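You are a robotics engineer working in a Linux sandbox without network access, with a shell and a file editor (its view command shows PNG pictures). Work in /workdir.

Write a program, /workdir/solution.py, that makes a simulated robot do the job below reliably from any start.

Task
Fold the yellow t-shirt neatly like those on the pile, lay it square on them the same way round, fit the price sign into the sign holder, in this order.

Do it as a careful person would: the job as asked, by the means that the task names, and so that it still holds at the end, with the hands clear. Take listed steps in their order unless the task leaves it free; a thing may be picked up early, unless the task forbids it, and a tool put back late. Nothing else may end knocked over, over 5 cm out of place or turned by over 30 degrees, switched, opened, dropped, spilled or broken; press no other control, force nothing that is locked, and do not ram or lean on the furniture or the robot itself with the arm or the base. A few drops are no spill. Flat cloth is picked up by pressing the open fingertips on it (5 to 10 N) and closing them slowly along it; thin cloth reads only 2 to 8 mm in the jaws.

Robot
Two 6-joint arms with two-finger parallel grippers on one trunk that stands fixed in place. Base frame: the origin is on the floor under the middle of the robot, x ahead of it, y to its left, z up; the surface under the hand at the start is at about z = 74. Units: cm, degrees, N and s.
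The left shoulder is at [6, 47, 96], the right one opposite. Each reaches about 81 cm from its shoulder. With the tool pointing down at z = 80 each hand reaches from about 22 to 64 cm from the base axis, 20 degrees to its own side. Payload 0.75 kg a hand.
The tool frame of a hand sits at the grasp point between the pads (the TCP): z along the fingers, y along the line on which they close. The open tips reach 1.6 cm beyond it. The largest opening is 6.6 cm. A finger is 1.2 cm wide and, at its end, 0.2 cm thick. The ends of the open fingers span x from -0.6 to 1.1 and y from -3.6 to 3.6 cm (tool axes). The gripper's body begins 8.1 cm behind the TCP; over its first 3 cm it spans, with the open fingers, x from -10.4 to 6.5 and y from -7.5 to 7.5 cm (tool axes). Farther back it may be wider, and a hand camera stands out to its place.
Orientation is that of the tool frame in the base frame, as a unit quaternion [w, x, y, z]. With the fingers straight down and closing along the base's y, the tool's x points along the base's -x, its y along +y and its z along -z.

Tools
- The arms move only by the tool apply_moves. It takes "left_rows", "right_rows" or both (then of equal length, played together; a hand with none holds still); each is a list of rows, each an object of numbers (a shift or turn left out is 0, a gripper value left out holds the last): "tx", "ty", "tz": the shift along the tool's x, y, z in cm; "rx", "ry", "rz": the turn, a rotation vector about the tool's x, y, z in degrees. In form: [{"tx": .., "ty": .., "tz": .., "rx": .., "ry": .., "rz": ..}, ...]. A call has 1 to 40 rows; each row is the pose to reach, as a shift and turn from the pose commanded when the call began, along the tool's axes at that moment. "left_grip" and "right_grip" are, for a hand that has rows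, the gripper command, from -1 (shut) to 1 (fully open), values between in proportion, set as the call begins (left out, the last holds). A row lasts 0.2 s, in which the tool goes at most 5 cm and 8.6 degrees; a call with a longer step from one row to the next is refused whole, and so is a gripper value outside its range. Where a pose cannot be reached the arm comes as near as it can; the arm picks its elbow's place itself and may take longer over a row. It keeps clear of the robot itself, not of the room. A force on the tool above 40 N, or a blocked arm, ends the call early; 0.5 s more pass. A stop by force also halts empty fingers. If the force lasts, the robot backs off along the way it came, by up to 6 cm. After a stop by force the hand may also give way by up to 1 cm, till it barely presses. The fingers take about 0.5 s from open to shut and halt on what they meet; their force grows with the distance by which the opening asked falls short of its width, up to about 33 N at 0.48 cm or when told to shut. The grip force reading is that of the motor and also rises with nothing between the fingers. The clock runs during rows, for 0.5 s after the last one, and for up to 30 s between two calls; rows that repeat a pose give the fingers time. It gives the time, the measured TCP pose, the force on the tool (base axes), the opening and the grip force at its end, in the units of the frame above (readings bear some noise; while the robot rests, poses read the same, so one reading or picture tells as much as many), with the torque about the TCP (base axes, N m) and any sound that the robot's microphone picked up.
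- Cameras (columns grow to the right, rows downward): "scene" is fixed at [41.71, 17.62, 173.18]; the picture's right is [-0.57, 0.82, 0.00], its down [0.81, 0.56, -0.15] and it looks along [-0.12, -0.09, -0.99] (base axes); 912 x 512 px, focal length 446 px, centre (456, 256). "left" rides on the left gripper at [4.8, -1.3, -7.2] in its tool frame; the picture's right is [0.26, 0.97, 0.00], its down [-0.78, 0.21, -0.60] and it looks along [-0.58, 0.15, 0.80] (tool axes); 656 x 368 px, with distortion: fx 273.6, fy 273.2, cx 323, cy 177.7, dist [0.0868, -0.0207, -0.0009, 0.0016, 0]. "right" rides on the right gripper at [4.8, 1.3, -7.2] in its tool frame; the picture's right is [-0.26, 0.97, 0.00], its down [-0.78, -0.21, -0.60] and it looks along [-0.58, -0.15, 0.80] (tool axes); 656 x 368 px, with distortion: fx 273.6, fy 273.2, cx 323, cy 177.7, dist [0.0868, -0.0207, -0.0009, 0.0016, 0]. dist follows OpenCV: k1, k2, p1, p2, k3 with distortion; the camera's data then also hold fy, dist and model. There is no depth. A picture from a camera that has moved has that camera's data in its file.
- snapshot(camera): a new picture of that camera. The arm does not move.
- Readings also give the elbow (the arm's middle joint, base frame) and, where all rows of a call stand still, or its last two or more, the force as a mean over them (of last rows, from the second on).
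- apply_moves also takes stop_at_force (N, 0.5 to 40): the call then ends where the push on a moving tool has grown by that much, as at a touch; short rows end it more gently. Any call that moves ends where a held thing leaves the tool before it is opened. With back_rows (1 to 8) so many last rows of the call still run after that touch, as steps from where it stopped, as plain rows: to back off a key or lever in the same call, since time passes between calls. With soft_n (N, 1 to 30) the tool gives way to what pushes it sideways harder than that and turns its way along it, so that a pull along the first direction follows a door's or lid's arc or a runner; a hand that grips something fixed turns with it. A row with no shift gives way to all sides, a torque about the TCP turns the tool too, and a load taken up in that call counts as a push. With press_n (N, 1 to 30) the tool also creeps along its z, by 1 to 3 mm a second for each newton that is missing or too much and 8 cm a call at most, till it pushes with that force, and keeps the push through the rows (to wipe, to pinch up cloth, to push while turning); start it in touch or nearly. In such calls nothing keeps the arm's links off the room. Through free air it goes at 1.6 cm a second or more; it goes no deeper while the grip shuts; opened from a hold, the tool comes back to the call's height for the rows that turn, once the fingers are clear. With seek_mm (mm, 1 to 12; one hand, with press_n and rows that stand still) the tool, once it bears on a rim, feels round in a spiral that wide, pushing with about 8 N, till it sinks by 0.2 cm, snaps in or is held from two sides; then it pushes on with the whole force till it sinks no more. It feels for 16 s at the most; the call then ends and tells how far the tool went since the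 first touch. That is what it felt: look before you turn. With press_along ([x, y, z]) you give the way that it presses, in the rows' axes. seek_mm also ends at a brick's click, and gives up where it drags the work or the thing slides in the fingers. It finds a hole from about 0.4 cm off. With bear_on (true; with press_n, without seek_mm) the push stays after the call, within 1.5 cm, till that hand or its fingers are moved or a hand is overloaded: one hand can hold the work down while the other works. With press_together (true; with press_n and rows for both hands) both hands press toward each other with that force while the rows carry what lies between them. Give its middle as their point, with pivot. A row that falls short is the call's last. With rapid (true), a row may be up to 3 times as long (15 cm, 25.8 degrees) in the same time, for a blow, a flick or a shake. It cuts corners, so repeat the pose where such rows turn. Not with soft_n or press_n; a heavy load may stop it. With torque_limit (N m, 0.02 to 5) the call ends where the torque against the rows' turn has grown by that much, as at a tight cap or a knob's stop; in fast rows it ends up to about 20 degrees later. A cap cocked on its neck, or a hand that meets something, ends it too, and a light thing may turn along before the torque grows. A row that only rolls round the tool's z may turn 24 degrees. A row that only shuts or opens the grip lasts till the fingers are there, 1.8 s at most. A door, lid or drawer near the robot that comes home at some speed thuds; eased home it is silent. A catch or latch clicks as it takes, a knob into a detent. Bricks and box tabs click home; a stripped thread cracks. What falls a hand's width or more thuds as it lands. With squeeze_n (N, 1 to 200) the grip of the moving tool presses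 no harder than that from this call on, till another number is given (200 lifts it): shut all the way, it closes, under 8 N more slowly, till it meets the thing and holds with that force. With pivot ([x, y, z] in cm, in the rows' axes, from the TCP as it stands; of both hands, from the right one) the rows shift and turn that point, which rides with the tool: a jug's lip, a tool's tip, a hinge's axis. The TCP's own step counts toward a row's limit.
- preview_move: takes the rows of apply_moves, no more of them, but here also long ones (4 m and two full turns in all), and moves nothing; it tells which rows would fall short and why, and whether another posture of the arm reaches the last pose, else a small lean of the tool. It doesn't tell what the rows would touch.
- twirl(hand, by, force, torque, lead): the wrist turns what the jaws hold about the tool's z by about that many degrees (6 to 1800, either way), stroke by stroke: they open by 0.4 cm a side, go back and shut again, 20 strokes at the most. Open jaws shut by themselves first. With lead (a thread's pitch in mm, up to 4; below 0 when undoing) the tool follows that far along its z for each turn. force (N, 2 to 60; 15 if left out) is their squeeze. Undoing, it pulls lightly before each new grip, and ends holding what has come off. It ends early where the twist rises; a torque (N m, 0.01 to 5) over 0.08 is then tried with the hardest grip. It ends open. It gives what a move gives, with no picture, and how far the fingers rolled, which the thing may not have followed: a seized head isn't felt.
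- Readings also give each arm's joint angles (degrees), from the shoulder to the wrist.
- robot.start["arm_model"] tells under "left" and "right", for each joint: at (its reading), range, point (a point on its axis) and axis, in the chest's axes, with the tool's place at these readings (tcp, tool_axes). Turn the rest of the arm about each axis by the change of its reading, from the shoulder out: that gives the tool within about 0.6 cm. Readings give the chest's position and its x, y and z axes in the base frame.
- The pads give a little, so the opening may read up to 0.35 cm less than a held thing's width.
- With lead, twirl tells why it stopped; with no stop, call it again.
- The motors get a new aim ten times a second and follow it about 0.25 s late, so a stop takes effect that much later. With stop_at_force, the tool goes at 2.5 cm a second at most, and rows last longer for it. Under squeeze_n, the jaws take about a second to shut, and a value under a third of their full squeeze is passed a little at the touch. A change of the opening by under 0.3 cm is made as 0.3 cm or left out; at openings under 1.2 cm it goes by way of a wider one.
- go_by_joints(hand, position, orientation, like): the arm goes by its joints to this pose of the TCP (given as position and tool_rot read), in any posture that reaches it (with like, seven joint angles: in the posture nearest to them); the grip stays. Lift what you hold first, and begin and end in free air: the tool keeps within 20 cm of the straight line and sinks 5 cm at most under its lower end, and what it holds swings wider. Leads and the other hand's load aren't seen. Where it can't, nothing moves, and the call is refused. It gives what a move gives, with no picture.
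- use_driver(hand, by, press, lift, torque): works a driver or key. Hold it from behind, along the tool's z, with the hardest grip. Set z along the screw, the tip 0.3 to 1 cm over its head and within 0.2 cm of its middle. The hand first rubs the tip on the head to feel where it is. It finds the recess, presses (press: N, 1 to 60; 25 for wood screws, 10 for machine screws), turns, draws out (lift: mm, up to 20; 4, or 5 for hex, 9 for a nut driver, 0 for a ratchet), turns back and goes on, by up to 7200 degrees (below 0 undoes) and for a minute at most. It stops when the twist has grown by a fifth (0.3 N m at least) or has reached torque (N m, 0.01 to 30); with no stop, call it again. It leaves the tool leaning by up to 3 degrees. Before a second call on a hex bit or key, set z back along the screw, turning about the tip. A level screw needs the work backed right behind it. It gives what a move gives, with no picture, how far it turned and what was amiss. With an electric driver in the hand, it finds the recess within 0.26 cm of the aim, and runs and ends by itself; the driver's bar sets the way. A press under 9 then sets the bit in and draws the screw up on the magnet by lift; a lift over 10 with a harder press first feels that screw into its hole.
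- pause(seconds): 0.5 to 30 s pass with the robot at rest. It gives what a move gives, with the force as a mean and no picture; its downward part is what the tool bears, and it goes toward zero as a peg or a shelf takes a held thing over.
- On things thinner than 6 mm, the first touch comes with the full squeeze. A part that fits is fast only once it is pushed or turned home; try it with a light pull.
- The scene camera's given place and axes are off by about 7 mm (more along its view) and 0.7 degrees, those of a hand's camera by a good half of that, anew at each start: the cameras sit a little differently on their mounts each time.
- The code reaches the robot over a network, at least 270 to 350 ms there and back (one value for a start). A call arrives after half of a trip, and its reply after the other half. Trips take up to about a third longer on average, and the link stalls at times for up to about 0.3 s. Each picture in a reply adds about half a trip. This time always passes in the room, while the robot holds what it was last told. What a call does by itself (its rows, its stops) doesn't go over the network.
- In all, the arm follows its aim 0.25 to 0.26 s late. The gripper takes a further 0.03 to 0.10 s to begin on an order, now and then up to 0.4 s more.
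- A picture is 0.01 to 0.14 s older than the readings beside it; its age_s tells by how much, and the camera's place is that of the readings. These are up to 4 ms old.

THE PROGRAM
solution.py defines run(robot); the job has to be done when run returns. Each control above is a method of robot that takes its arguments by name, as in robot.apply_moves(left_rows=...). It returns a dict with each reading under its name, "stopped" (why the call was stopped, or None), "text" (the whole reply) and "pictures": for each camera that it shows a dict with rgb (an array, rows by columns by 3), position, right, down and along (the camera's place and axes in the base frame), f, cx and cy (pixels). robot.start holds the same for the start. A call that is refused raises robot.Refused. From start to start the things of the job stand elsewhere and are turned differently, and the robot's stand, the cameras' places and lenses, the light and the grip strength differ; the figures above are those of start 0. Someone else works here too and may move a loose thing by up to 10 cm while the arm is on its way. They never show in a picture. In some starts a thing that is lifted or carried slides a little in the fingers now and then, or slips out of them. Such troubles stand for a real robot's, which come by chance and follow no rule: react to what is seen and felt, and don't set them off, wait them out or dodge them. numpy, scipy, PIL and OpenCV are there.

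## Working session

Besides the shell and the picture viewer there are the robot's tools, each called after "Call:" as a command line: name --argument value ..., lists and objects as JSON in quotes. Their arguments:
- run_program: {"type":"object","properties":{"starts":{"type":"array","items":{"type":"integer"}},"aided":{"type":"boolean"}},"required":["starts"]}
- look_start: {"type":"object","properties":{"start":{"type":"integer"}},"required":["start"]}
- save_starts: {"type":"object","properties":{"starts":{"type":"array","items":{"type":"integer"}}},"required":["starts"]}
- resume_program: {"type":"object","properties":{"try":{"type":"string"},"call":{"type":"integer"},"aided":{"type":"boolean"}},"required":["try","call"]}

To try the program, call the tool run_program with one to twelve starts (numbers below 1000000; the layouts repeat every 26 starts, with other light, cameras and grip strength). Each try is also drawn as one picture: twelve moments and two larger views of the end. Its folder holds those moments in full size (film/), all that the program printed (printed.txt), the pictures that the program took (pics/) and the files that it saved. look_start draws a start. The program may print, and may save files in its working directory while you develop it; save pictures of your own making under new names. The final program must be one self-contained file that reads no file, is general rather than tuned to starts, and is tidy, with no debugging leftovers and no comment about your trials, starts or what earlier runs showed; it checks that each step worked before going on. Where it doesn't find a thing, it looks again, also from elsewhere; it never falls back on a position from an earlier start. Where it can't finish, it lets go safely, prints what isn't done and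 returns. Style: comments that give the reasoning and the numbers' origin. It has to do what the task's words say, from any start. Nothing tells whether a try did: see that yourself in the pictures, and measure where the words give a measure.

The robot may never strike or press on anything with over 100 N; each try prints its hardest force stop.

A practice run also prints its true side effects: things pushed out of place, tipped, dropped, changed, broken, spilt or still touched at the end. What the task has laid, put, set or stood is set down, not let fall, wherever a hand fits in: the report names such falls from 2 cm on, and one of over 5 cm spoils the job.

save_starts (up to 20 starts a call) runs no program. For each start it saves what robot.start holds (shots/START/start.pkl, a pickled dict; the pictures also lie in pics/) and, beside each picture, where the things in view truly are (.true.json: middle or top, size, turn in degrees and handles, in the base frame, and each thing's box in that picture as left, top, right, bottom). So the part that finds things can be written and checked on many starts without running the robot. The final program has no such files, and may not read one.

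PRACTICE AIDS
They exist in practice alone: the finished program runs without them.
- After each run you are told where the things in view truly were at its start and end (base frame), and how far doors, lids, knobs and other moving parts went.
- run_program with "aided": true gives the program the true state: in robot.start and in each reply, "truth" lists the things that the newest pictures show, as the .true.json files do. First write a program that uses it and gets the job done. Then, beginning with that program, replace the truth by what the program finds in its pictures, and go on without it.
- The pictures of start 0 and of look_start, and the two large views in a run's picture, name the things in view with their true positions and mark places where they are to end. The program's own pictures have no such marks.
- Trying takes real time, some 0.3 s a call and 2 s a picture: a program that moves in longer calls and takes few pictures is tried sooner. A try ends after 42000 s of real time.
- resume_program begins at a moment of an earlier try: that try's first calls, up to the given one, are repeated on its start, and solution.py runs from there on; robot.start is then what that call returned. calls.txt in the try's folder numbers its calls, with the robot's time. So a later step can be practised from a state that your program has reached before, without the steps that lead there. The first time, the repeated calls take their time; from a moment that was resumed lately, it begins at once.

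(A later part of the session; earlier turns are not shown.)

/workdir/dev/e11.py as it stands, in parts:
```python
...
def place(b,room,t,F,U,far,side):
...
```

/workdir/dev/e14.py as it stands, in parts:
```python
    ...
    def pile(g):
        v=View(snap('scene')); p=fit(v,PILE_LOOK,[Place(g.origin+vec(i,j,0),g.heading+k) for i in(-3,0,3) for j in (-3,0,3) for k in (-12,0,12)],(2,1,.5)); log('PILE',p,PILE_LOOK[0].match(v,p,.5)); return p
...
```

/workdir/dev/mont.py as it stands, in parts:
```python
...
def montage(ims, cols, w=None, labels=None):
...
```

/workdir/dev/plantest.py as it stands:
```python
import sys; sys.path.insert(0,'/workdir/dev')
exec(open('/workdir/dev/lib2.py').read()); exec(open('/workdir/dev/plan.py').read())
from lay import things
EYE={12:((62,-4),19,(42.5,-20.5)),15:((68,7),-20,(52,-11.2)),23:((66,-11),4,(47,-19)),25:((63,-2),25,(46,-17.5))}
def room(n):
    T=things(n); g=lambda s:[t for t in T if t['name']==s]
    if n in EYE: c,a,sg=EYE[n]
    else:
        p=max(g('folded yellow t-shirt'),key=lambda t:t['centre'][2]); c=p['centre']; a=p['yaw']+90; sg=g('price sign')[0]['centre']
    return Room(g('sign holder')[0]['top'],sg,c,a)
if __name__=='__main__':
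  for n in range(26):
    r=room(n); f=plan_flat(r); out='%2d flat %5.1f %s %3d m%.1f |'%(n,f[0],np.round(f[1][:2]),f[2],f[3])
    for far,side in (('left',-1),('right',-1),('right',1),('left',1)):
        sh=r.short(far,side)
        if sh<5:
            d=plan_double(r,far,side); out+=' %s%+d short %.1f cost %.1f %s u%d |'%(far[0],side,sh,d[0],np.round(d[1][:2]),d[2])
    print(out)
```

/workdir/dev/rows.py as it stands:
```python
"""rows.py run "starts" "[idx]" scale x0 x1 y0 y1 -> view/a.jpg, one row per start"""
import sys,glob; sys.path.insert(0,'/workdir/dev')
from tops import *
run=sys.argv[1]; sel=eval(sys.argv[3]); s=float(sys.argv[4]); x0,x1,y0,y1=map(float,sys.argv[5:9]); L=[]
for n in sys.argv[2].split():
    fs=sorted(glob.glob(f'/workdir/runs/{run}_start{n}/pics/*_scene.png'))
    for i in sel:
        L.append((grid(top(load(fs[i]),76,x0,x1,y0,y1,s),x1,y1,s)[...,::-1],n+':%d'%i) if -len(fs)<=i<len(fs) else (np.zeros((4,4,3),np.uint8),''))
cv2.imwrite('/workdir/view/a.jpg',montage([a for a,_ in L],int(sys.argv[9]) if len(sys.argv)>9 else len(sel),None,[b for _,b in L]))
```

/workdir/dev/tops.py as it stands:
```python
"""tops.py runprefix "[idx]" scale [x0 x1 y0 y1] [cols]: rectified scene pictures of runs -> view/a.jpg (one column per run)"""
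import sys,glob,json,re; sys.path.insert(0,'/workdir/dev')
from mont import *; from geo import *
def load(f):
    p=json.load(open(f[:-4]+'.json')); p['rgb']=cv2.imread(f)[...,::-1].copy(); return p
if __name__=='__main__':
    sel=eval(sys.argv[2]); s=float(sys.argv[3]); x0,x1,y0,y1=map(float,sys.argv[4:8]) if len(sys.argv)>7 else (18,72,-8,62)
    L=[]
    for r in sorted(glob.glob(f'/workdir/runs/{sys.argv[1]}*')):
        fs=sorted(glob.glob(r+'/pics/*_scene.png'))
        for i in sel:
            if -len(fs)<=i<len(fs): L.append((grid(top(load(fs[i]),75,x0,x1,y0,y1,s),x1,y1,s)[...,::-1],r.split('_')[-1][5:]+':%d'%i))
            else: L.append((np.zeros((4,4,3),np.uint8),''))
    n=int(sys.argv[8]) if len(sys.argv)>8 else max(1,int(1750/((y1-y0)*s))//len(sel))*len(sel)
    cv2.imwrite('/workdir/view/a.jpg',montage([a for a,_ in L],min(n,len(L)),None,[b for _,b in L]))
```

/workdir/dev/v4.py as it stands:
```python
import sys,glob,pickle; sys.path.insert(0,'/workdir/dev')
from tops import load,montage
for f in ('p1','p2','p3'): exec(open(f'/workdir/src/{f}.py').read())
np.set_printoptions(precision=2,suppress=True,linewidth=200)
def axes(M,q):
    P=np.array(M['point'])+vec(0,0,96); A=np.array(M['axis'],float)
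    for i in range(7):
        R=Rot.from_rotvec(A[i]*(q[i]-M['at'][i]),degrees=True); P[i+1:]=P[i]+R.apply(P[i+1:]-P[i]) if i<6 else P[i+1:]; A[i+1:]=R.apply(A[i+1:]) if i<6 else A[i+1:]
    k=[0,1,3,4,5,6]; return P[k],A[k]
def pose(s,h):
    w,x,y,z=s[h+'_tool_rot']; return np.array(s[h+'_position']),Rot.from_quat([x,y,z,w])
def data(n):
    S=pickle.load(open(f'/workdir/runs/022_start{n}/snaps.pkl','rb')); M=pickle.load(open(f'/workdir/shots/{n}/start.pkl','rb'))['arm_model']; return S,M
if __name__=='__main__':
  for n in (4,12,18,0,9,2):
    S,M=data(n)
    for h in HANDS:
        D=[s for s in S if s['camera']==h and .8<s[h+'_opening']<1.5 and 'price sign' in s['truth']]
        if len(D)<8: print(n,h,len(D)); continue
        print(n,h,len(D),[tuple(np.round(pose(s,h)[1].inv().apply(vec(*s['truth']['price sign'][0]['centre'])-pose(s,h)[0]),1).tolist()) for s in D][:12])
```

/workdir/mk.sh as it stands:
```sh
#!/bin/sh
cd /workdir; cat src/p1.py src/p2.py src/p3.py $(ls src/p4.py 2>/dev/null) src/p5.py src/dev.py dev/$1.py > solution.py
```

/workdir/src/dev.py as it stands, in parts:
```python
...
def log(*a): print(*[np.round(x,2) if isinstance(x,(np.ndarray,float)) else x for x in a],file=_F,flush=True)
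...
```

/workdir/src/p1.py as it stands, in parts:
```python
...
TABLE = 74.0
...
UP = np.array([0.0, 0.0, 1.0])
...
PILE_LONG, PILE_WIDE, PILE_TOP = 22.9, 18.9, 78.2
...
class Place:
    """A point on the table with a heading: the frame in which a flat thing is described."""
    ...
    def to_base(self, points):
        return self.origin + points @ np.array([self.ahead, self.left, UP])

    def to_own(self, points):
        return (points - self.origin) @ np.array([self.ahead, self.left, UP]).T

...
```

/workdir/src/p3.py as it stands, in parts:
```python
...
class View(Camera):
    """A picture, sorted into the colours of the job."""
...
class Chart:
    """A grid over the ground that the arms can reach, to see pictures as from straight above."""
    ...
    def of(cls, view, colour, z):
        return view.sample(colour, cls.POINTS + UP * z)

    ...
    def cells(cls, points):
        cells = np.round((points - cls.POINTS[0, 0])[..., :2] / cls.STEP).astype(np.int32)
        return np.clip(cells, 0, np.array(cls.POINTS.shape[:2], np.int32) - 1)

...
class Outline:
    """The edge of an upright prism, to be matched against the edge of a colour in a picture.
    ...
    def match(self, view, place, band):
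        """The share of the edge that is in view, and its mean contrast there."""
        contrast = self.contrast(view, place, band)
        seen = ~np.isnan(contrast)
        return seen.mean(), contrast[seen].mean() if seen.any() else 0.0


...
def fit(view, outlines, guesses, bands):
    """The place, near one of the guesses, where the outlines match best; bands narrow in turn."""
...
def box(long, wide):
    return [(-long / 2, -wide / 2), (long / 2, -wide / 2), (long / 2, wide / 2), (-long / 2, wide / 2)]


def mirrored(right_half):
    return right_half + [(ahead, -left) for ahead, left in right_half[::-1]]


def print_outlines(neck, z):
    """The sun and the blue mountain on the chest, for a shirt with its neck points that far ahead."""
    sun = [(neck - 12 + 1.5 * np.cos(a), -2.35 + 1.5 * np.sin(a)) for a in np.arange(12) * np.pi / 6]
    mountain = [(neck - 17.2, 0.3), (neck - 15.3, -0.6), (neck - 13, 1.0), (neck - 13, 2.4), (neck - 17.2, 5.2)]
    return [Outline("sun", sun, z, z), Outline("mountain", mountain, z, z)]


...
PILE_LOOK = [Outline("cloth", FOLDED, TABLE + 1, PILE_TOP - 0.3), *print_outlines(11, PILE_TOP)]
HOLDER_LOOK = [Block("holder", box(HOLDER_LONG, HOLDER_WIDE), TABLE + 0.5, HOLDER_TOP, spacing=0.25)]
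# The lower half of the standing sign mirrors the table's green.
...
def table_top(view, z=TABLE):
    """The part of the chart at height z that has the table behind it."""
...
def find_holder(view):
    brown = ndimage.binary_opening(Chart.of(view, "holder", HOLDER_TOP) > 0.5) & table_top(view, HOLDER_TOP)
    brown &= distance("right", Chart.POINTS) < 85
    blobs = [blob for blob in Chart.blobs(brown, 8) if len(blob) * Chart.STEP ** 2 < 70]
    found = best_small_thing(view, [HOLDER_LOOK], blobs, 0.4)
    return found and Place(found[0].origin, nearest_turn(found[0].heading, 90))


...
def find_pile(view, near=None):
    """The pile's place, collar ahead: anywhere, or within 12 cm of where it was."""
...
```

```bash
cd /workdir; grep -v SHIRT runs/016_start24/log.txt | cut -c1-215
```

```text
left -1 -1.8374097246043561
T [35.5 15. ] 2.5142035836292367
[1  t=2.1 w=2] r [ 26.  -21.8 104.9] e[ 0.   0.2 -0.1] Fz0.2 o6.6 g0.0 q[ 0 71  2] | l [49.9 37.  91.2] e[-0.5 -0.1  0.2] Fz-0.7 o6.6 g0.0 q[ 0 71  0] 
[2 in t=3.5 w=11] l [50.6 36.9 78. ] e[ 0.2 -0.2  1. ] Fz3.4 o6.6 g0.0 q[ 0 50  0] 
[3 jaws t=6.0 w=71] l [50.6 36.9 77.6] e[ 0.2 -0.2  0.6] Fz2.4 o1.31 g9.1 q[ 0 49  0] 
[4 slide t=7.6 w=108] l [37.6 26.2 77. ] e[ 0.2  0.4 -0.5] Fz0.7 o1.26 g7.2 q[ 0 40 -4] 
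[5 jaws t=8.8 w=131] l [37.4 26.  77. ] e[-0.1  0.2 -0.5] Fz-1.1 o4.25 g0.1 q[ 0 40 -4] 
[6 park t=12.1 w=158] l [ 21.9  61.6 104.6] e[-0.1 -0.4 -0.4] Fz-2.4 o4.27 g0.1 q[  4  81 -16] 
[8  t=15.2 w=161] r [38.4 15.2 92.4] e[ 0.  -0.2  0.4] Fz-0.7 o6.6 g0.1 q[ 0 52  0] | l [37.7 38.2 92.2] e[-0.4  0.3  0.2] Fz-0.9 o4.27 g0.1 q[ 0 63  0] 
[9 over t=18.0 w=163] r [38.2 14.5 79. ] e[0.3 0.  0.8] Fz1.4 o4.0 g0.0 q[ 0 27  0] | l [38.6 37.8 79. ] e[ 0.5 -0.2  0.8] Fz0.9 o3.96 g0.0 q[  0  37 -73] 
[10 down t=19.5 w=173] r [37.9 14.6 76.8] e[0.3 0.1 0.8] Fz0.6 o4.0 g0.0 q[ 0 25  0] | l [38.1 38.  76.7] e[ 0.5 -0.2  0.6] Fz1.8 o3.96 g0.0 q[  0  33 -73] 
[11 press t=21.3 w=201] r [37.9 14.5 75.4] e[ 0.2  0.1 -0.7] Fz6.0 o4.0 g0.0 q[ 0 24  0] 
[12 shut t=27.1 w=285] r [38.  14.9 75.2] e[ 0.1  0.4 -0.1] Fz8.4 o0.36 g9.6 q[ 0 22  1] 
[13 press t=28.9 w=313] l [38.1 38.  75.8] e[ 0.5 -0.2 -0.3] Fz17.1 o4.0 g1.0 q[  0  31 -73] 
[14 shut t=34.8 w=405] l [38.  38.  75.8] e[-0.1  0.   0. ] Fz8.9 o0.42 g8.4 q[  0  31 -73] 
[15 hang t=39.4 w=491] r [41.8  8.2 95.4] e[-0.2  0.2 -3.6] Fz-1.3 o0.36 g9.4 q[ 0 69  0] | l [ 43.2  15.2 136.5] e[ 1.2 -0.8 -2.5] Fz-2.2 o0.39 g7.8 q[ 1 35  0] 
[16 shake t=42.6 w=542] l [ 43.2  15.2 137.1] e[ 1.2 -0.8 -1.9] Fz3.5 o0.39 g8.1 q[ 0 35  0] | r [42.1  8.1 97.6] e[ 0.1  0.1 -1.4] Fz-0.7 o0.36 g10.4 q[ 0 70  0] 
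flat [39.10915831 37.31470374  0.        ] -65 2.0975277219788193
[17 level t=46.6 w=602] r [ 20.   26.4 114.1] e[ 0.2  0.3 -1.9] Fz-1.6 o0.36 g9.8 q[ 1 20 -1] | l [ 60.1  44.7 114.3] e[-0.  -0.2 -0.7] Fz-5.5 o0.39 g7.3 q[ 0 92  0] 
[18 layfwd t=51.2 w=676] r [30.8  1.2 80.4] e[-0.3 -0.4 -2.6] Fz-1.3 o0.34 g9.4 q[ 0 48  0] | l [71.  20.6 80. ] e[-0.6  0.2 -1. ] Fz1.1 o0.39 g7.9 q[ 0 39  0] 
[19 jaws t=52.8 w=704] l [71.1 20.6 80. ] e[-0.5  0.1 -1. ] Fz0.6 o4.0 g0.1 q[ 0 38  0] | r [30.8  1.1 80.4] e[-0.4 -0.5 -2.5] Fz-1.3 o4.05 g0.0 q[ 0 48  0] 
[20 park t=56.9 w=709] l [ 22.3  61.7 104. ] e[ 0.3 -0.3 -1. ] Fz-2.3 o4.0 g0.1 q[  2  80 -15] | r [ 26.1 -21.5 104.2] e[ 0.1  0.5 -0.8] Fz0.4 o4.05 g0.0 q[-1 71  2] 
hem 31.33209217399949 -73.87877367490219
[22  t=60.8 w=712] l [62.7 23.  89.2] e[-0.3  0.5 -0.8] Fz-1.6 o4.0 g0.1 q[ 0 76  0] | r [36.6 14.5 88.6] e[ 0.1 -0.4 -1.4] Fz-0.2 o4.05 g0.1 q[ 0 55  0] 
[23 over t=62.8 w=715] l [62.6 22.6 78. ] e[-0.1  0.2 -0.2] Fz0.7 o3.49 g0.1 q[-11  64  46] | r [35.6 13.8 77.1] e[ 0.  -0.4 -1. ] Fz0.7 o3.54 g0.0 q[-47  34  68] 
[24 down t=64.7 w=735] l [62.4 22.5 76. ] e[-0.3  0.2 -0.1] Fz5.5 o3.49 g0.0 q[-11  62  47] | r [35.8 14.5 75.8] e[ 0.2 -0.2 -0.2] Fz6.8 o3.47 g0.5 q[-48  34  68] 
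[25 press t=66.5 w=751] l [62.6 22.5 76. ] e[-0.2  0.2 -0.1] Fz6.8 o3.49 g0.1 q[-11  62  47] 
[26 shut t=72.4 w=847] l [62.7 22.4 76. ] e[ 0.2 -0.1 -0. ] Fz7.6 o0.41 g10.6 q[-12  62  47] 
[27 press t=74.2 w=875] r [35.8 14.6 75.8] e[ 0.2 -0.1 -0.2] Fz6.7 o3.47 g0.3 q[-48  34  68] 
[28 shut t=76.0 w=910] r [35.8 14.7 75.7] e[-0.   0.2 -0.1] Fz6.9 o0.29 g30.8 q[-48  33  69] 
double [29.68945159 29.26461069  0.        ] 5 1.4627907967664242
[29 up t=78.8 w=957] r [ 38.2   9.4 101. ] e[ 0.   0.3 -4. ] Fz-2.3 o0.27 g30.3 q[ 0 69  0] | l [ 64.7  16.8 100.7] e[-0.1  0.  -4.3] Fz-0.9 o0.37 g9.6 q[ 0 64 44] 
[30 over t=82.5 w=998] r [ 52.5  17.7 100. ] e[-0.3  0.2 -2. ] Fz0.5 o0.27 g30.4 q[ 2 -4 -2] | l [ 50.7  44.7 100.1] e[ 0.3 -0.2 -1.9] Fz-0.6 o0.37 g9.4 q[ 0 88 97] 
[32 layback t=86.8 w=1052] r [30.9 15.2 77.1] e[-0.  -0.3 -0.9] Fz2.2 o0.27 g30.5 q[ 0 47  0] | l [28.7 42.8 78. ] e[ 0.2 -0.2  0. ] Fz2.8 o0.37 g8.9 q[  1  26 104] 
[33 jaws t=88.1 w=1069] l [28.5 42.8 77.9] e[ 0.1 -0.2 -0.1] Fz2.1 o3.47 g0.0 q[  1  25 105] | r [30.8 15.1 76.8] e[-0.1 -0.4 -1.2] Fz1.2 o3.47 g0.1 q[ 0 47  0] 
[34 park t=91.1 w=1080] l [ 21.6  61.7 104.1] e[-0.4 -0.3 -0.9] Fz-2.7 o3.47 g0.0 q[  3  80 -16] | r [ 26.  -21.4 104.1] e[ 0.   0.6 -0.9] Fz1.0 o3.47 g0.1 q[-1 71  3] 
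neck 20.148408066850084 -1.4716495410560877 hem [array([17. , 15.4]), array([15.9, -9. ]), array([  8.4, -21.6]), array([ 9.8, 20.2])]
[36  t=94.7 w=1083] l [47.9 20.1 91.3] e[-0.3  0.3 -0.7] Fz-1.3 o3.47 g0.1 q[ 0 77  0] | r [32.  19.6 90.4] e[-0.1 -0.2 -1.5] Fz-0.9 o3.47 g0.0 q[ 0 44  1] 
[37 over t=96.1 w=1084] l [48.2 19.8 78.5] e[ 0.1 -0.   0.1] Fz1.3 o3.98 g0.1 q[ 0 59 -3] | r [31.5 18.5 77.3] e[-0.2 -0.3 -0.9] Fz1.0 o3.98 g0.0 q[ 2 17 -3] 
[38 down t=97.5 w=1099] l [48.1 19.8 76.3] e[ 0.  -0.1 -0. ] Fz1.8 o3.98 g0.1 q[ 0 56 -3] | r [31.6 18.8 75.7] e[-0.3 -0.2 -0.5] Fz5.9 o3.96 g0.1 q[ 3 16 -4] 
[39 press t=99.4 w=1140] l [48.2 19.8 76. ] e[ 0.1 -0.1 -0.3] Fz9.4 o3.98 g0.1 q[ 0 55 -3] 
[40 shut t=101.7 w=1183] l [48.3 20.  76. ] e[0.1 0.2 0. ] Fz8.2 o0.49 g32.8 q[ 0 55 -3] 
[41 press t=103.5 w=1221] r [31.7 18.9 75.6] e[-0.2 -0.1 -0.5] Fz7.2 o3.96 g0.1 q[ 3 15 -4] 
[42 shut t=109.3 w=1327] r [32.1 19.  75.4] e[ 0.4  0.  -0.2] Fz7.6 o0.24 g8.1 q[ 4 15 -5] 
[43 up t=113.0 w=1384] r [ 31.8  22.9 112.2] e[-0.1  1.  -4.8] Fz-2.7 o0.22 g8.5 q[ 0 22  0] | l [ 48.1  22.2 116.7] e[ 0.1  0.1 -0.3] Fz-5.9 o0.48 g33.7 q[  1 104   0] 
[44 over t=116.4 w=1429] r [ 46.6   0.8 114.8] e[ 0.3  0.1 -2.2] Fz-3.1 o0.22 g7.7 q[ 0 66  0] | l [ 62.2   0.8 116.1] e[-0.1 -0.4 -0.9] Fz-2.8 o0.46 g32.9 q[ 1 32  0] 
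[46 lay1 t=120.2 w=1473] r [45.5 16.1 96. ] e[-0.2 -0.1 -1.7] Fz-1.1 o0.2 g7.2 q[ 0 33  0] | l [61.5 16.4 97.1] e[-0.3 -0.4 -0.6] Fz-3.4 o0.44 g33.0 q[ 0 77  0] 
[48 lay2 t=123.7 w=1543] r [46.2 -1.3 82.5] e[-0.2  2.5  0.3] Fz0.8 o0.2 g7.6 q[ 0 58  0] | l [61.6 -0.2 82.9] e[-0.9  3.   0.7] Fz1.9 o0.44 g32.9 q[ 0 26  0] ['left hand out of reach, approached as far as the arm c
[49 lay2 t=124.7 w=1564] r [46.1 -2.3 81.4] e[-0.3  1.5 -0.8] Fz1.2 o0.22 g7.1 q[ 0 58  0] | l [61.6 -0.5 83.1] e[-0.9  2.8  0.9] Fz1.6 o0.44 g32.8 q[ 1 25  0] ['left hand out of reach, approached as far as the arm 
[50 jaws t=126.0 w=1585] l [61.8 -0.3 83.2] e[0.2 0.2 0.1] Fz2.1 o2.45 g0.0 q[ 1 25 -1] | r [45.9 -2.4 81.1] e[-0.2 -0.1 -0.3] Fz-0.2 o2.52 g0.0 q[ 0 57  0] 
[51 park t=130.4 w=1606] l [ 22.   61.8 103.8] e[-0.  -0.2 -1.2] Fz-2.4 o2.45 g0.1 q[  5  79 -18] | r [ 26.  -21.9 105. ] e[ 0.   0.1 -0. ] Fz0.9 o2.52 g0.1 q[ 0 71  2] 
```

```bash
cd /workdir; python3 - <<'E'
s=open('src/p3.py').read()
s=s.replace('''HOLDER_LOOK = [''','''# The spread shirt's lower half, about the middle of its hem.
FLAT_LOOK = [Outline("cloth", [(20, 15.5), (0, 15.5), (0, -15.5), (20, -15.5)], TABLE, TABLE + 0.4, closed=False)]
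# The shirt doubled across, about the middle of that fold: the fold, the shoulders, the print.
DOUBLED_LOOK = [Outline("cloth", [(6, 15.5), (0, 15.5), (0, -15.5), (6, -15.5)], TABLE, TABLE + 1, closed=False),
                Outline("cloth", mirrored([(17, -15), (19.3, -8), (21.5, -5), (20.5, -2)]), TABLE, TABLE + 0.7, closed=False),
                *print_outlines(21.5, TABLE + 1)]
HOLDER_LOOK = [''')
s+='''

def around(place, spread, turn):
    """Places within that many cm and degrees of a place."""
    steps = np.arange(-spread, spread + 0.1, 2)
    return [Place(place(ahead, left), place.heading + angle)
            for ahead in steps for left in steps for angle in np.arange(-turn, turn + 0.1, 6)]


def loose_cloth(view, pile):
    """The points of the table that the loose shirt covers in the picture, or None."""
    cloth = ndimage.binary_opening(ndimage.binary_fill_holes(Chart.of(view, "cloth", TABLE) > 0.5), iterations=2)
    hidden = np.zeros(cloth.shape, np.uint8)
    corners = np.pad(box(PILE_LONG + 2, PILE_WIDE + 2), ((0, 0), (0, 1)))
    rays = np.vstack([pile.to_base(corners + UP * z) for z in (TABLE, PILE_TOP)]) - view.position
    shadow = view.position + rays * (TABLE - view.position[2]) / rays[:, 2:]
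    cv2.fillConvexPoly(hidden, cv2.convexHull(Chart.cells(shadow)[:, ::-1].copy()), 1)
    blobs = Chart.blobs(cloth & (hidden == 0) & table_top(view), 25)
    return blobs[0] if blobs else None


def sleeve_ends(cloth):
    """The right and the left sleeve's end: the two points of the cloth that lie farthest apart."""
    hull = cloth[cv2.convexHull(cloth[:, :2].astype(np.float32), returnPoints=False).ravel()]
    gaps = np.linalg.norm(hull[:, None] - hull, axis=-1)
    return sorted(hull[list(np.unravel_index(gaps.argmax(), gaps.shape))], key=lambda end: end[1])
'''
open('src/p3.py','w').write(s)
E
cd dev; cat > v16.py <<'E'
from v4 import *; from lay import things; from tops import top,grid; import re,os
from plantest import room
X0,X1,Y0,Y1,S=22,82,-22,54,5.6
px=lambda p:(int((Y1-p[1])*S),int((X1-p[0])*S))
L=[];N=[]
def draw(p,look,place,v,name,pts=()):
    im=np.ascontiguousarray(top(p,74.5,X0,X1,Y0,Y1,S)[...,::-1])
    for o in look:
        for q in place.to_base(o.points): cv2.circle(im,px(q),1,(255,0,255),-1)
    for q in pts: cv2.circle(im,px(q),3,(0,0,255),1)
    L.append(im); N.append(name)
for n in (7,10,11,16,22,24):
    r=f'/workdir/runs/016_start{n}'; fs=sorted(glob.glob(r+'/pics/*_scene.png')); txt=open(r+'/log.txt').read()
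    T=[np.array(eval(m)) for m in re.findall(r'SHIRT (\[\[.*?\]\])',txt)]; R=room(n)
    p=load(fs[1]); v=View(p); off=find_holder(v).origin-R.holder; pile=find_pile(v); c=loose_cloth(v,pile); e=sleeve_ends(c)
    print(n,'edge',Chart.POINTS[table_top(v)][:,0].min()-off[0]-R.holder[0],'area',len(c)/16,'ends',(e[0]-off-T[1][2])[:2],(e[1]-off-T[1][3])[:2],np.linalg.norm(e[0]-e[1]))
    draw(p,[],pile,v,str(n),e)
    m=re.search(r'flat \[(.*?)\] (-?\d+)',txt); G=Place(np.fromstring(m[1],sep=' '),int(m[2])); p=load(fs[2]); v=View(p)
    P=fit(v,FLAT_LOOK,around(G,8,18),(2,1,.5)); mo=Chart.blobs(Chart.of(v,'mountain',75)>.5,3); mo=[P.to_own(b) for b in mo]; mo=[b for b in mo if abs(b[:,1].mean())<8 and 18<b[:,0].mean()<34]
    print('   flat',P.to_own(T[2][:2]+off)[:,:2].ravel(),FLAT_LOOK[0].match(v,P,1),[(np.percentile(b[:,0],[5,50,95]),b[:,1].mean()) for b in mo]); draw(p,FLAT_LOOK,P,v,'')
    m=re.search(r'double \[(.*?)\] (-?\d+)',txt)
    if not m: L.append(L[-1]*0); N.append(''); continue
    G=Place(np.fromstring(m[1],sep=' '),int(m[2])); p=load(fs[4]); v=View(p); P=fit(v,DOUBLED_LOOK,around(G,6,12),(2,1,.5))
    print('   D1',G.to_own(P.origin-off)[:2],P.heading-G.heading,[np.round(o.match(v,P,1),2) for o in DOUBLED_LOOK]); draw(p,DOUBLED_LOOK,P,v,'')
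cv2.imwrite('/workdir/view/a.jpg',montage(L[1::3]+L[2::3],4,None,N[0::3]*2))
E
python3 v16.py
```

```text
7 edge -8.676155366483776 area 324.125 ends [ 0.77 -0.88] [-1.03  2.97] 25.329084073452005
   flat [  1.09  15.59   1.23 -15.44] (np.float64(1.0), np.float32(0.6819149)) [(array([25.09, 26.32, 28.  ]), np.float64(1.9300482681328284))]
   D1 [-2.53  0.93] -5.78936421032072 [array([1.  , 0.62]), array([0.94, 0.14]), array([ 1.  , -0.04]), array([1. , 0.1])]
10 edge -9.727086063741254 area 342.0 ends [-0.08 -1.19] [-1.48  2.81] 26.043233286210835
   flat [  1.77  14.22   0.59 -14.89] (np.float64(1.0), np.float32(0.7774599)) [(array([26.02, 27.25, 28.94]), np.float64(3.0826248230671456))]
11 edge -8.61048649657154 area 341.5625 ends [ 0.69 -0.96] [-0.81  2.79] 26.86656844481632
   flat [  0.95  15.55   0.97 -15.07] (np.float64(0.795774647887324), np.float32(0.7371333)) [(array([25.82, 26.97, 28.54]), np.float64(3.472589203513369))]
   D1 [-0.47  0.31] -0.3028465535151952 [array([1.  , 0.21]), array([1. , 0.7]), array([1.  , 0.48]), array([1.  , 0.28])]
16 edge -8.698524550984999 area 320.8125 ends [ 0.9  -0.96] [-1.5   2.54] 25.811818998280614
   flat [  1.92  14.95   0.34 -15.92] (np.float64(0.8802816901408451), np.float32(0.597029)) [(array([25.76, 26.95, 28.47]), np.float64(2.0248260085972674))]
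   D1 [0.1  0.83] 7.194657016242104 [array([1.  , 0.17]), array([1.  , 0.66]), array([1.  , 0.76]), array([1.  , 0.62])]
22 edge -8.787579861021314 area 346.1875 ends [ 0.56 -0.46] [-1.69  2.79] 25.95428673649114
   flat [  1.36  14.96   0.95 -16.38] (np.float64(1.0), np.float32(0.61814266)) [(array([26.13, 27.13, 28.57]), np.float64(1.9576772610063289))]
   D1 [0.14 0.4 ] 4.318350486461938 [array([1.  , 0.17]), array([1.  , 0.64]), array([1.  , 0.76]), array([1.  , 0.41])]
24 edge -9.06337673517612 area 357.6875 ends [ 1.29 -0.9 ] [-0.66  2.65] 26.844459391092233
   flat [  0.84  15.83   0.72 -15.5 ] (np.float64(1.0), np.float32(0.72019434)) [(array([24.9 , 26.17, 27.84]), np.float64(3.4149607958290975)), (array([31.71, 33.09, 34.51]), np.float64(-1.2314292205054087))]
   D1 [-0.29  0.87] -5.950075333607895 [array([1.  , 0.32]), array([1.  , 0.62]), array([1. , 0.7]), array([1.  , 0.67])]
```

View /workdir/view/a.jpg

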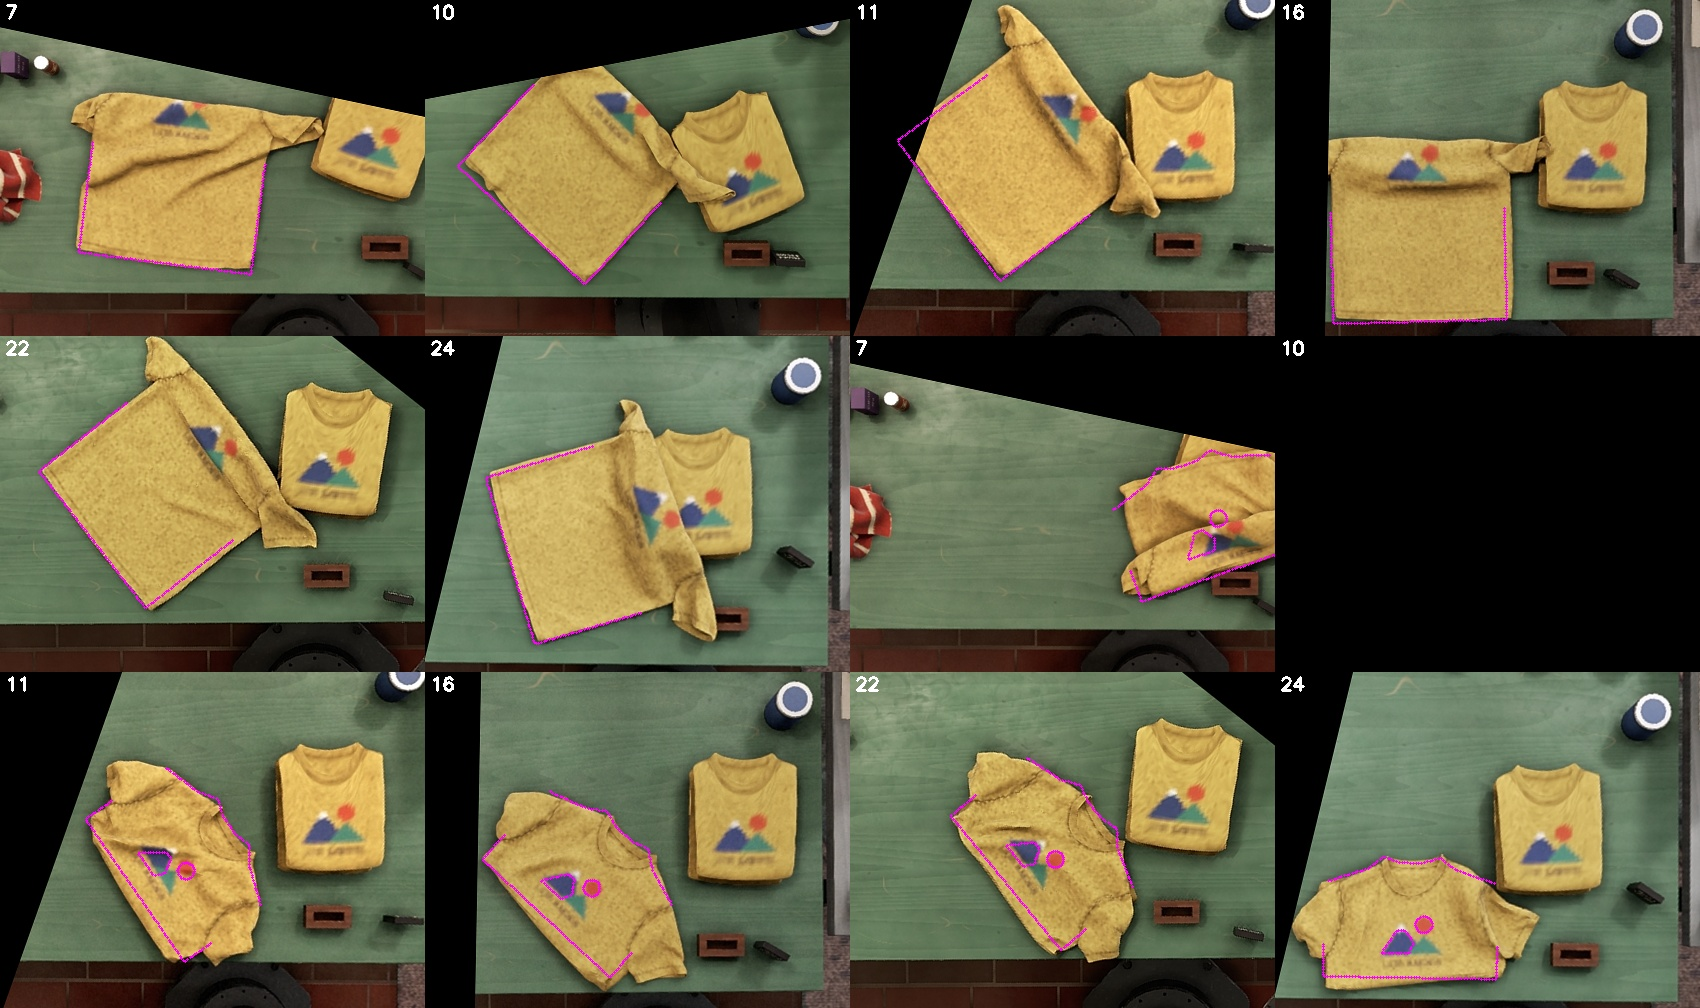

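```bash
cd /workdir; python3 dev/lay.py | head -26 | cut -c1-75; grep -v SHIRT runs/016_start10/log.txt | cut -c1-190 | sed -n '3,8p;15,30p'; python3 dev/rows.py 016 "10" "[0,1,2]" 6 20 85 -28 56
```

```text
0 H [33.5, 1.0] S [32.0, -7.2] P [50.3  3.6] 4 heap [47.8, 38.2] -53 L:nl47
1 H [38.5, -4.0] S [40.5, -13.0] P [57.2 -1.8] 14 heap [54.6, 22.5] -84 L:n
2 H [33.5, -19.0] S [37.7, -30.6] P [ 55.6 -19.7] 2 heap [53.9, 14.6] -52 L
3 H [38.5, -14.0] S [35.1, -24.3] P [ 55.4 -16.3] 18 heap [61.9, 24.0] -74 
4 H [38.5, 6.0] S [39.5, -7.9] P [66.2 11.5] 4 heap [59.2, 42.2] -54 L:nl55
5 H [38.5, 1.0] S [45.0, -11.0] P [58.   4.3] 1 heap [53.8, 39.2] -36 L:nl5
6 H [38.5, -4.0] S [36.8, -11.0] P [57.5  2.2] 0 heap [59.9, 24.5] -67 L:nl
7 H [38.5, -14.0] S [34.3, -19.8] P [ 59.7 -13. ] -18 heap [61.1, 19.9] -53
8 H [33.5, -14.0] S [31.2, -22.5] P [ 50.3 -16.3] 16 heap [55.2, 25.8] -54 
9 H [38.5, -4.0] S [34.7, -17.1] P [59.9 -8. ] 8 heap [61.3, 32.9] -59 L:nl
10 H [38.5, -4.0] S [38.0, -10.9] P [55.5 -2.1] 22 heap [62.5, 32.0] -52 L:
11 H [38.5, -4.0] S [38.1, -16.8] P [57.9 -4. ] 2 heap [52.9, 33.4] -48 L:n
12 no pile in view [{'name': 'sign holder', 'top': [33.5, -9.0, 74.6], 'siz
13 H [38.5, -4.0] S [45.5, -14.4] P [59.1  3.4] -26 heap [61.2, 29.7] -72 L
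14 H [38.5, -4.0] S [39.0, -18.4] P [59.  -2.6] -9 heap [52.5, 30.1] -82 L:
15 no pile in view [{'name': 'sign holder', 'top': [38.5, 1.0, 74.6], 'size
16 H [33.5, 1.0] S [32.4, -7.5] P [56.  -2.8] -1 heap [57.1, 33.7] -43 L:nl
17 H [43.5, -4.0] S [47.5, -8.2] P [65.8 -3.8] -5 heap [64.7, 35.2] -36 L:n
18 H [43.5, 1.0] S [50.3, -12.3] P [65.9  6.9] -19 heap [56.0, 39.6] -58 L:
19 H [38.5, -14.0] S [34.6, -15.6] P [ 57.4 -16. ] 7 heap [60.5, 17.1] -63 
20 H [33.5, -9.0] S [40.7, -16.9] P [64.8 -2.3] 17 heap [58.6, 23.7] -76 L:
21 H [38.5, -4.0] S [38.9, -13.5] P [57.  -1.8] -12 heap [55.0, 35.1] -57 L
22 H [38.5, -4.0] S [34.7, -16.5] P [60.7 -5.4] -7 heap [62.4, 34.2] -81 L:
23 no pile in view [{'name': 'sign holder', 'top': [43.5, -9.0, 74.6], 'siz
24 H [33.5, 1.0] S [44.4, -10.8] P [55.8  6. ] 2 heap [50.4, 37.1] -69 L:nl
25 no pile in view [{'name': 'sign holder', 'top': [43.5, -4.0, 74.6], 'siz
[1  t=2.3 w=2] r [ 25.9 -21.8 104.9] e[-0.1  0.2 -0.1] Fz1.6 o6.6 g0.1 q[-1 71  2] | l [62.2 31.9 91. ] e[-0.3 -0.1 -0. ] Fz-1.1 o6.6 g0.0 q[ 0 89  0] 
[2 in t=3.9 w=15] l [62.7 31.7 77.5] e[ 0.2 -0.3  0.5] Fz3.9 o6.6 g0.0 q[ 0 76  0] 
[3 jaws t=7.2 w=94] l [62.7 31.7 77.1] e[ 0.2 -0.3  0.1] Fz3.9 o1.61 g9.8 q[ 0 76  0] 
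[4 slide t=9.4 w=152] l [42.1 25.7 77. ] e[ 0.2  0.4 -0.5] Fz1.2 o1.53 g7.8 q[  0  46 -25] 
[5 jaws t=10.8 w=180] l [41.8 25.6 77. ] e[-0.1  0.2 -0.5] Fz0.7 o4.32 g0.0 q[  0  46 -26] 
[6 park t=14.5 w=223] l [ 21.8  61.7 104.3] e[-0.1 -0.3 -0.7] Fz-1.6 o4.34 g0.1 q[  4  81 -17] 
[14 shut t=35.8 w=488] l [41.9 36.1 75.9] e[-0.1  0.  -0. ] Fz8.6 o0.36 g28.0 q[  1  36 -71] 
[15 hang t=40.5 w=593] r [41.8  8.1 96. ] e[-0.2  0.1 -3. ] Fz1.5 o0.29 g5.0 q[ 0 67  0] | l [ 43.   14.8 135.9] e[ 1.  -1.2 -3.1] Fz-6.4 o0.36 g28.3 q[-1 36  0] 
[16 shake t=43.8 w=663] l [ 42.9  14.9 136.6] e[ 0.9 -1.1 -2.4] Fz1.8 o0.36 g28.5 q[-1 35  0] | r [42.   8.  97.2] e[ 0.  -0.  -1.8] Fz-0.6 o0.29 g5.1 q[ 0 67  0] 
flat [36.40128361 33.11173028  0.        ] -35 2.1094131381248475
[17 level t=47.7 w=726] r [ 25.6  14.1 113.5] e[ 0.3  0.4 -2.5] Fz-0.1 o0.26 g4.6 q[ 0 62  0] | l [ 50.8  49.8 114.2] e[-0.1 -0.5 -0.8] Fz-3.3 o0.34 g27.5 q[ 0 86  0] 
[18 layfwd t=52.5 w=774] r [46.7 -1.8 81.9] e[-0.7 -0.  -1.1] Fz1.0 o0.26 g3.7 q[ 0 59  0] | l [72.7 34.3 80.3] e[-0.3 -0.5 -0.7] Fz1.3 o0.34 g27.9 q[ 0 50  0] 
[19 jaws t=54.3 w=802] l [72.9 34.6 80.2] e[-0.  -0.2 -0.8] Fz1.0 o3.95 g0.0 q[ 0 50  0] | r [46.8 -1.8 81.9] e[-0.6 -0.  -1.1] Fz0.2 o3.95 g0.0 q[ 0 59  0] 
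[20 park t=58.3 w=809] l [ 22.4  62.  104.2] e[ 0.4 -0.  -0.8] Fz-0.1 o3.95 g0.0 q[  3  80 -15] | r [ 26.2 -21.8 104. ] e[ 0.2  0.2 -1. ] Fz1.1 o3.95 g0.1 q[ 0 70  2] 
hem 29.133142638582612 -45.27813266729636
[22  t=62.4 w=813] l [67.4 30.4 88.8] e[-0.3  0.2 -1.2] Fz-1.4 o3.95 g0.1 q[ 0 72  0] | r [48.  10.4 88.6] e[-0.2 -0.4 -1.4] Fz-0.5 o3.95 g0.0 q[ 0 46  0] 
[23 over t=65.1 w=819] l [66.7 29.9 77. ] e[-0.4  0.1 -1.2] Fz1.1 o3.46 g0.1 q[-30  58  71] | r [47.   9.5 77. ] e[-0.4 -0.3 -1.1] Fz3.2 o3.46 g0.1 q[ 2 15 -3] 
[24 down t=66.6 w=842] l [67.2 29.8 75.9] e[-0.3  0.1 -0.3] Fz6.4 o3.43 g0.0 q[-30  58  72] | r [47.7 10.5 76.4] e[-0.2  0.3  0.4] Fz11.1 o3.43 g0.1 q[ 3 15 -4] 
[25 press t=68.5 w=865] l [67.3 29.8 75.8] e[-0.2  0.1 -0.3] Fz7.5 o3.43 g0.1 q[-30  58  72] 
[26 shut t=70.4 w=890] l [67.4 29.6 75.8] e[ 0.2 -0.2 -0. ] Fz6.9 o0.0 g16.3 q[-31  57  72] 
[27 press t=72.3 w=917] r [47.8 10.5 76.4] e[-0.1  0.4  0.5] Fz9.3 o3.43 g0.2 q[ 3 15 -4] 
[28 shut t=78.3 w=996] r [48.3 10.2 76.4] e[ 0.5 -0.4  0. ] Fz8.0 o0.03 g0.6 q[ 4 15 -6] 
```

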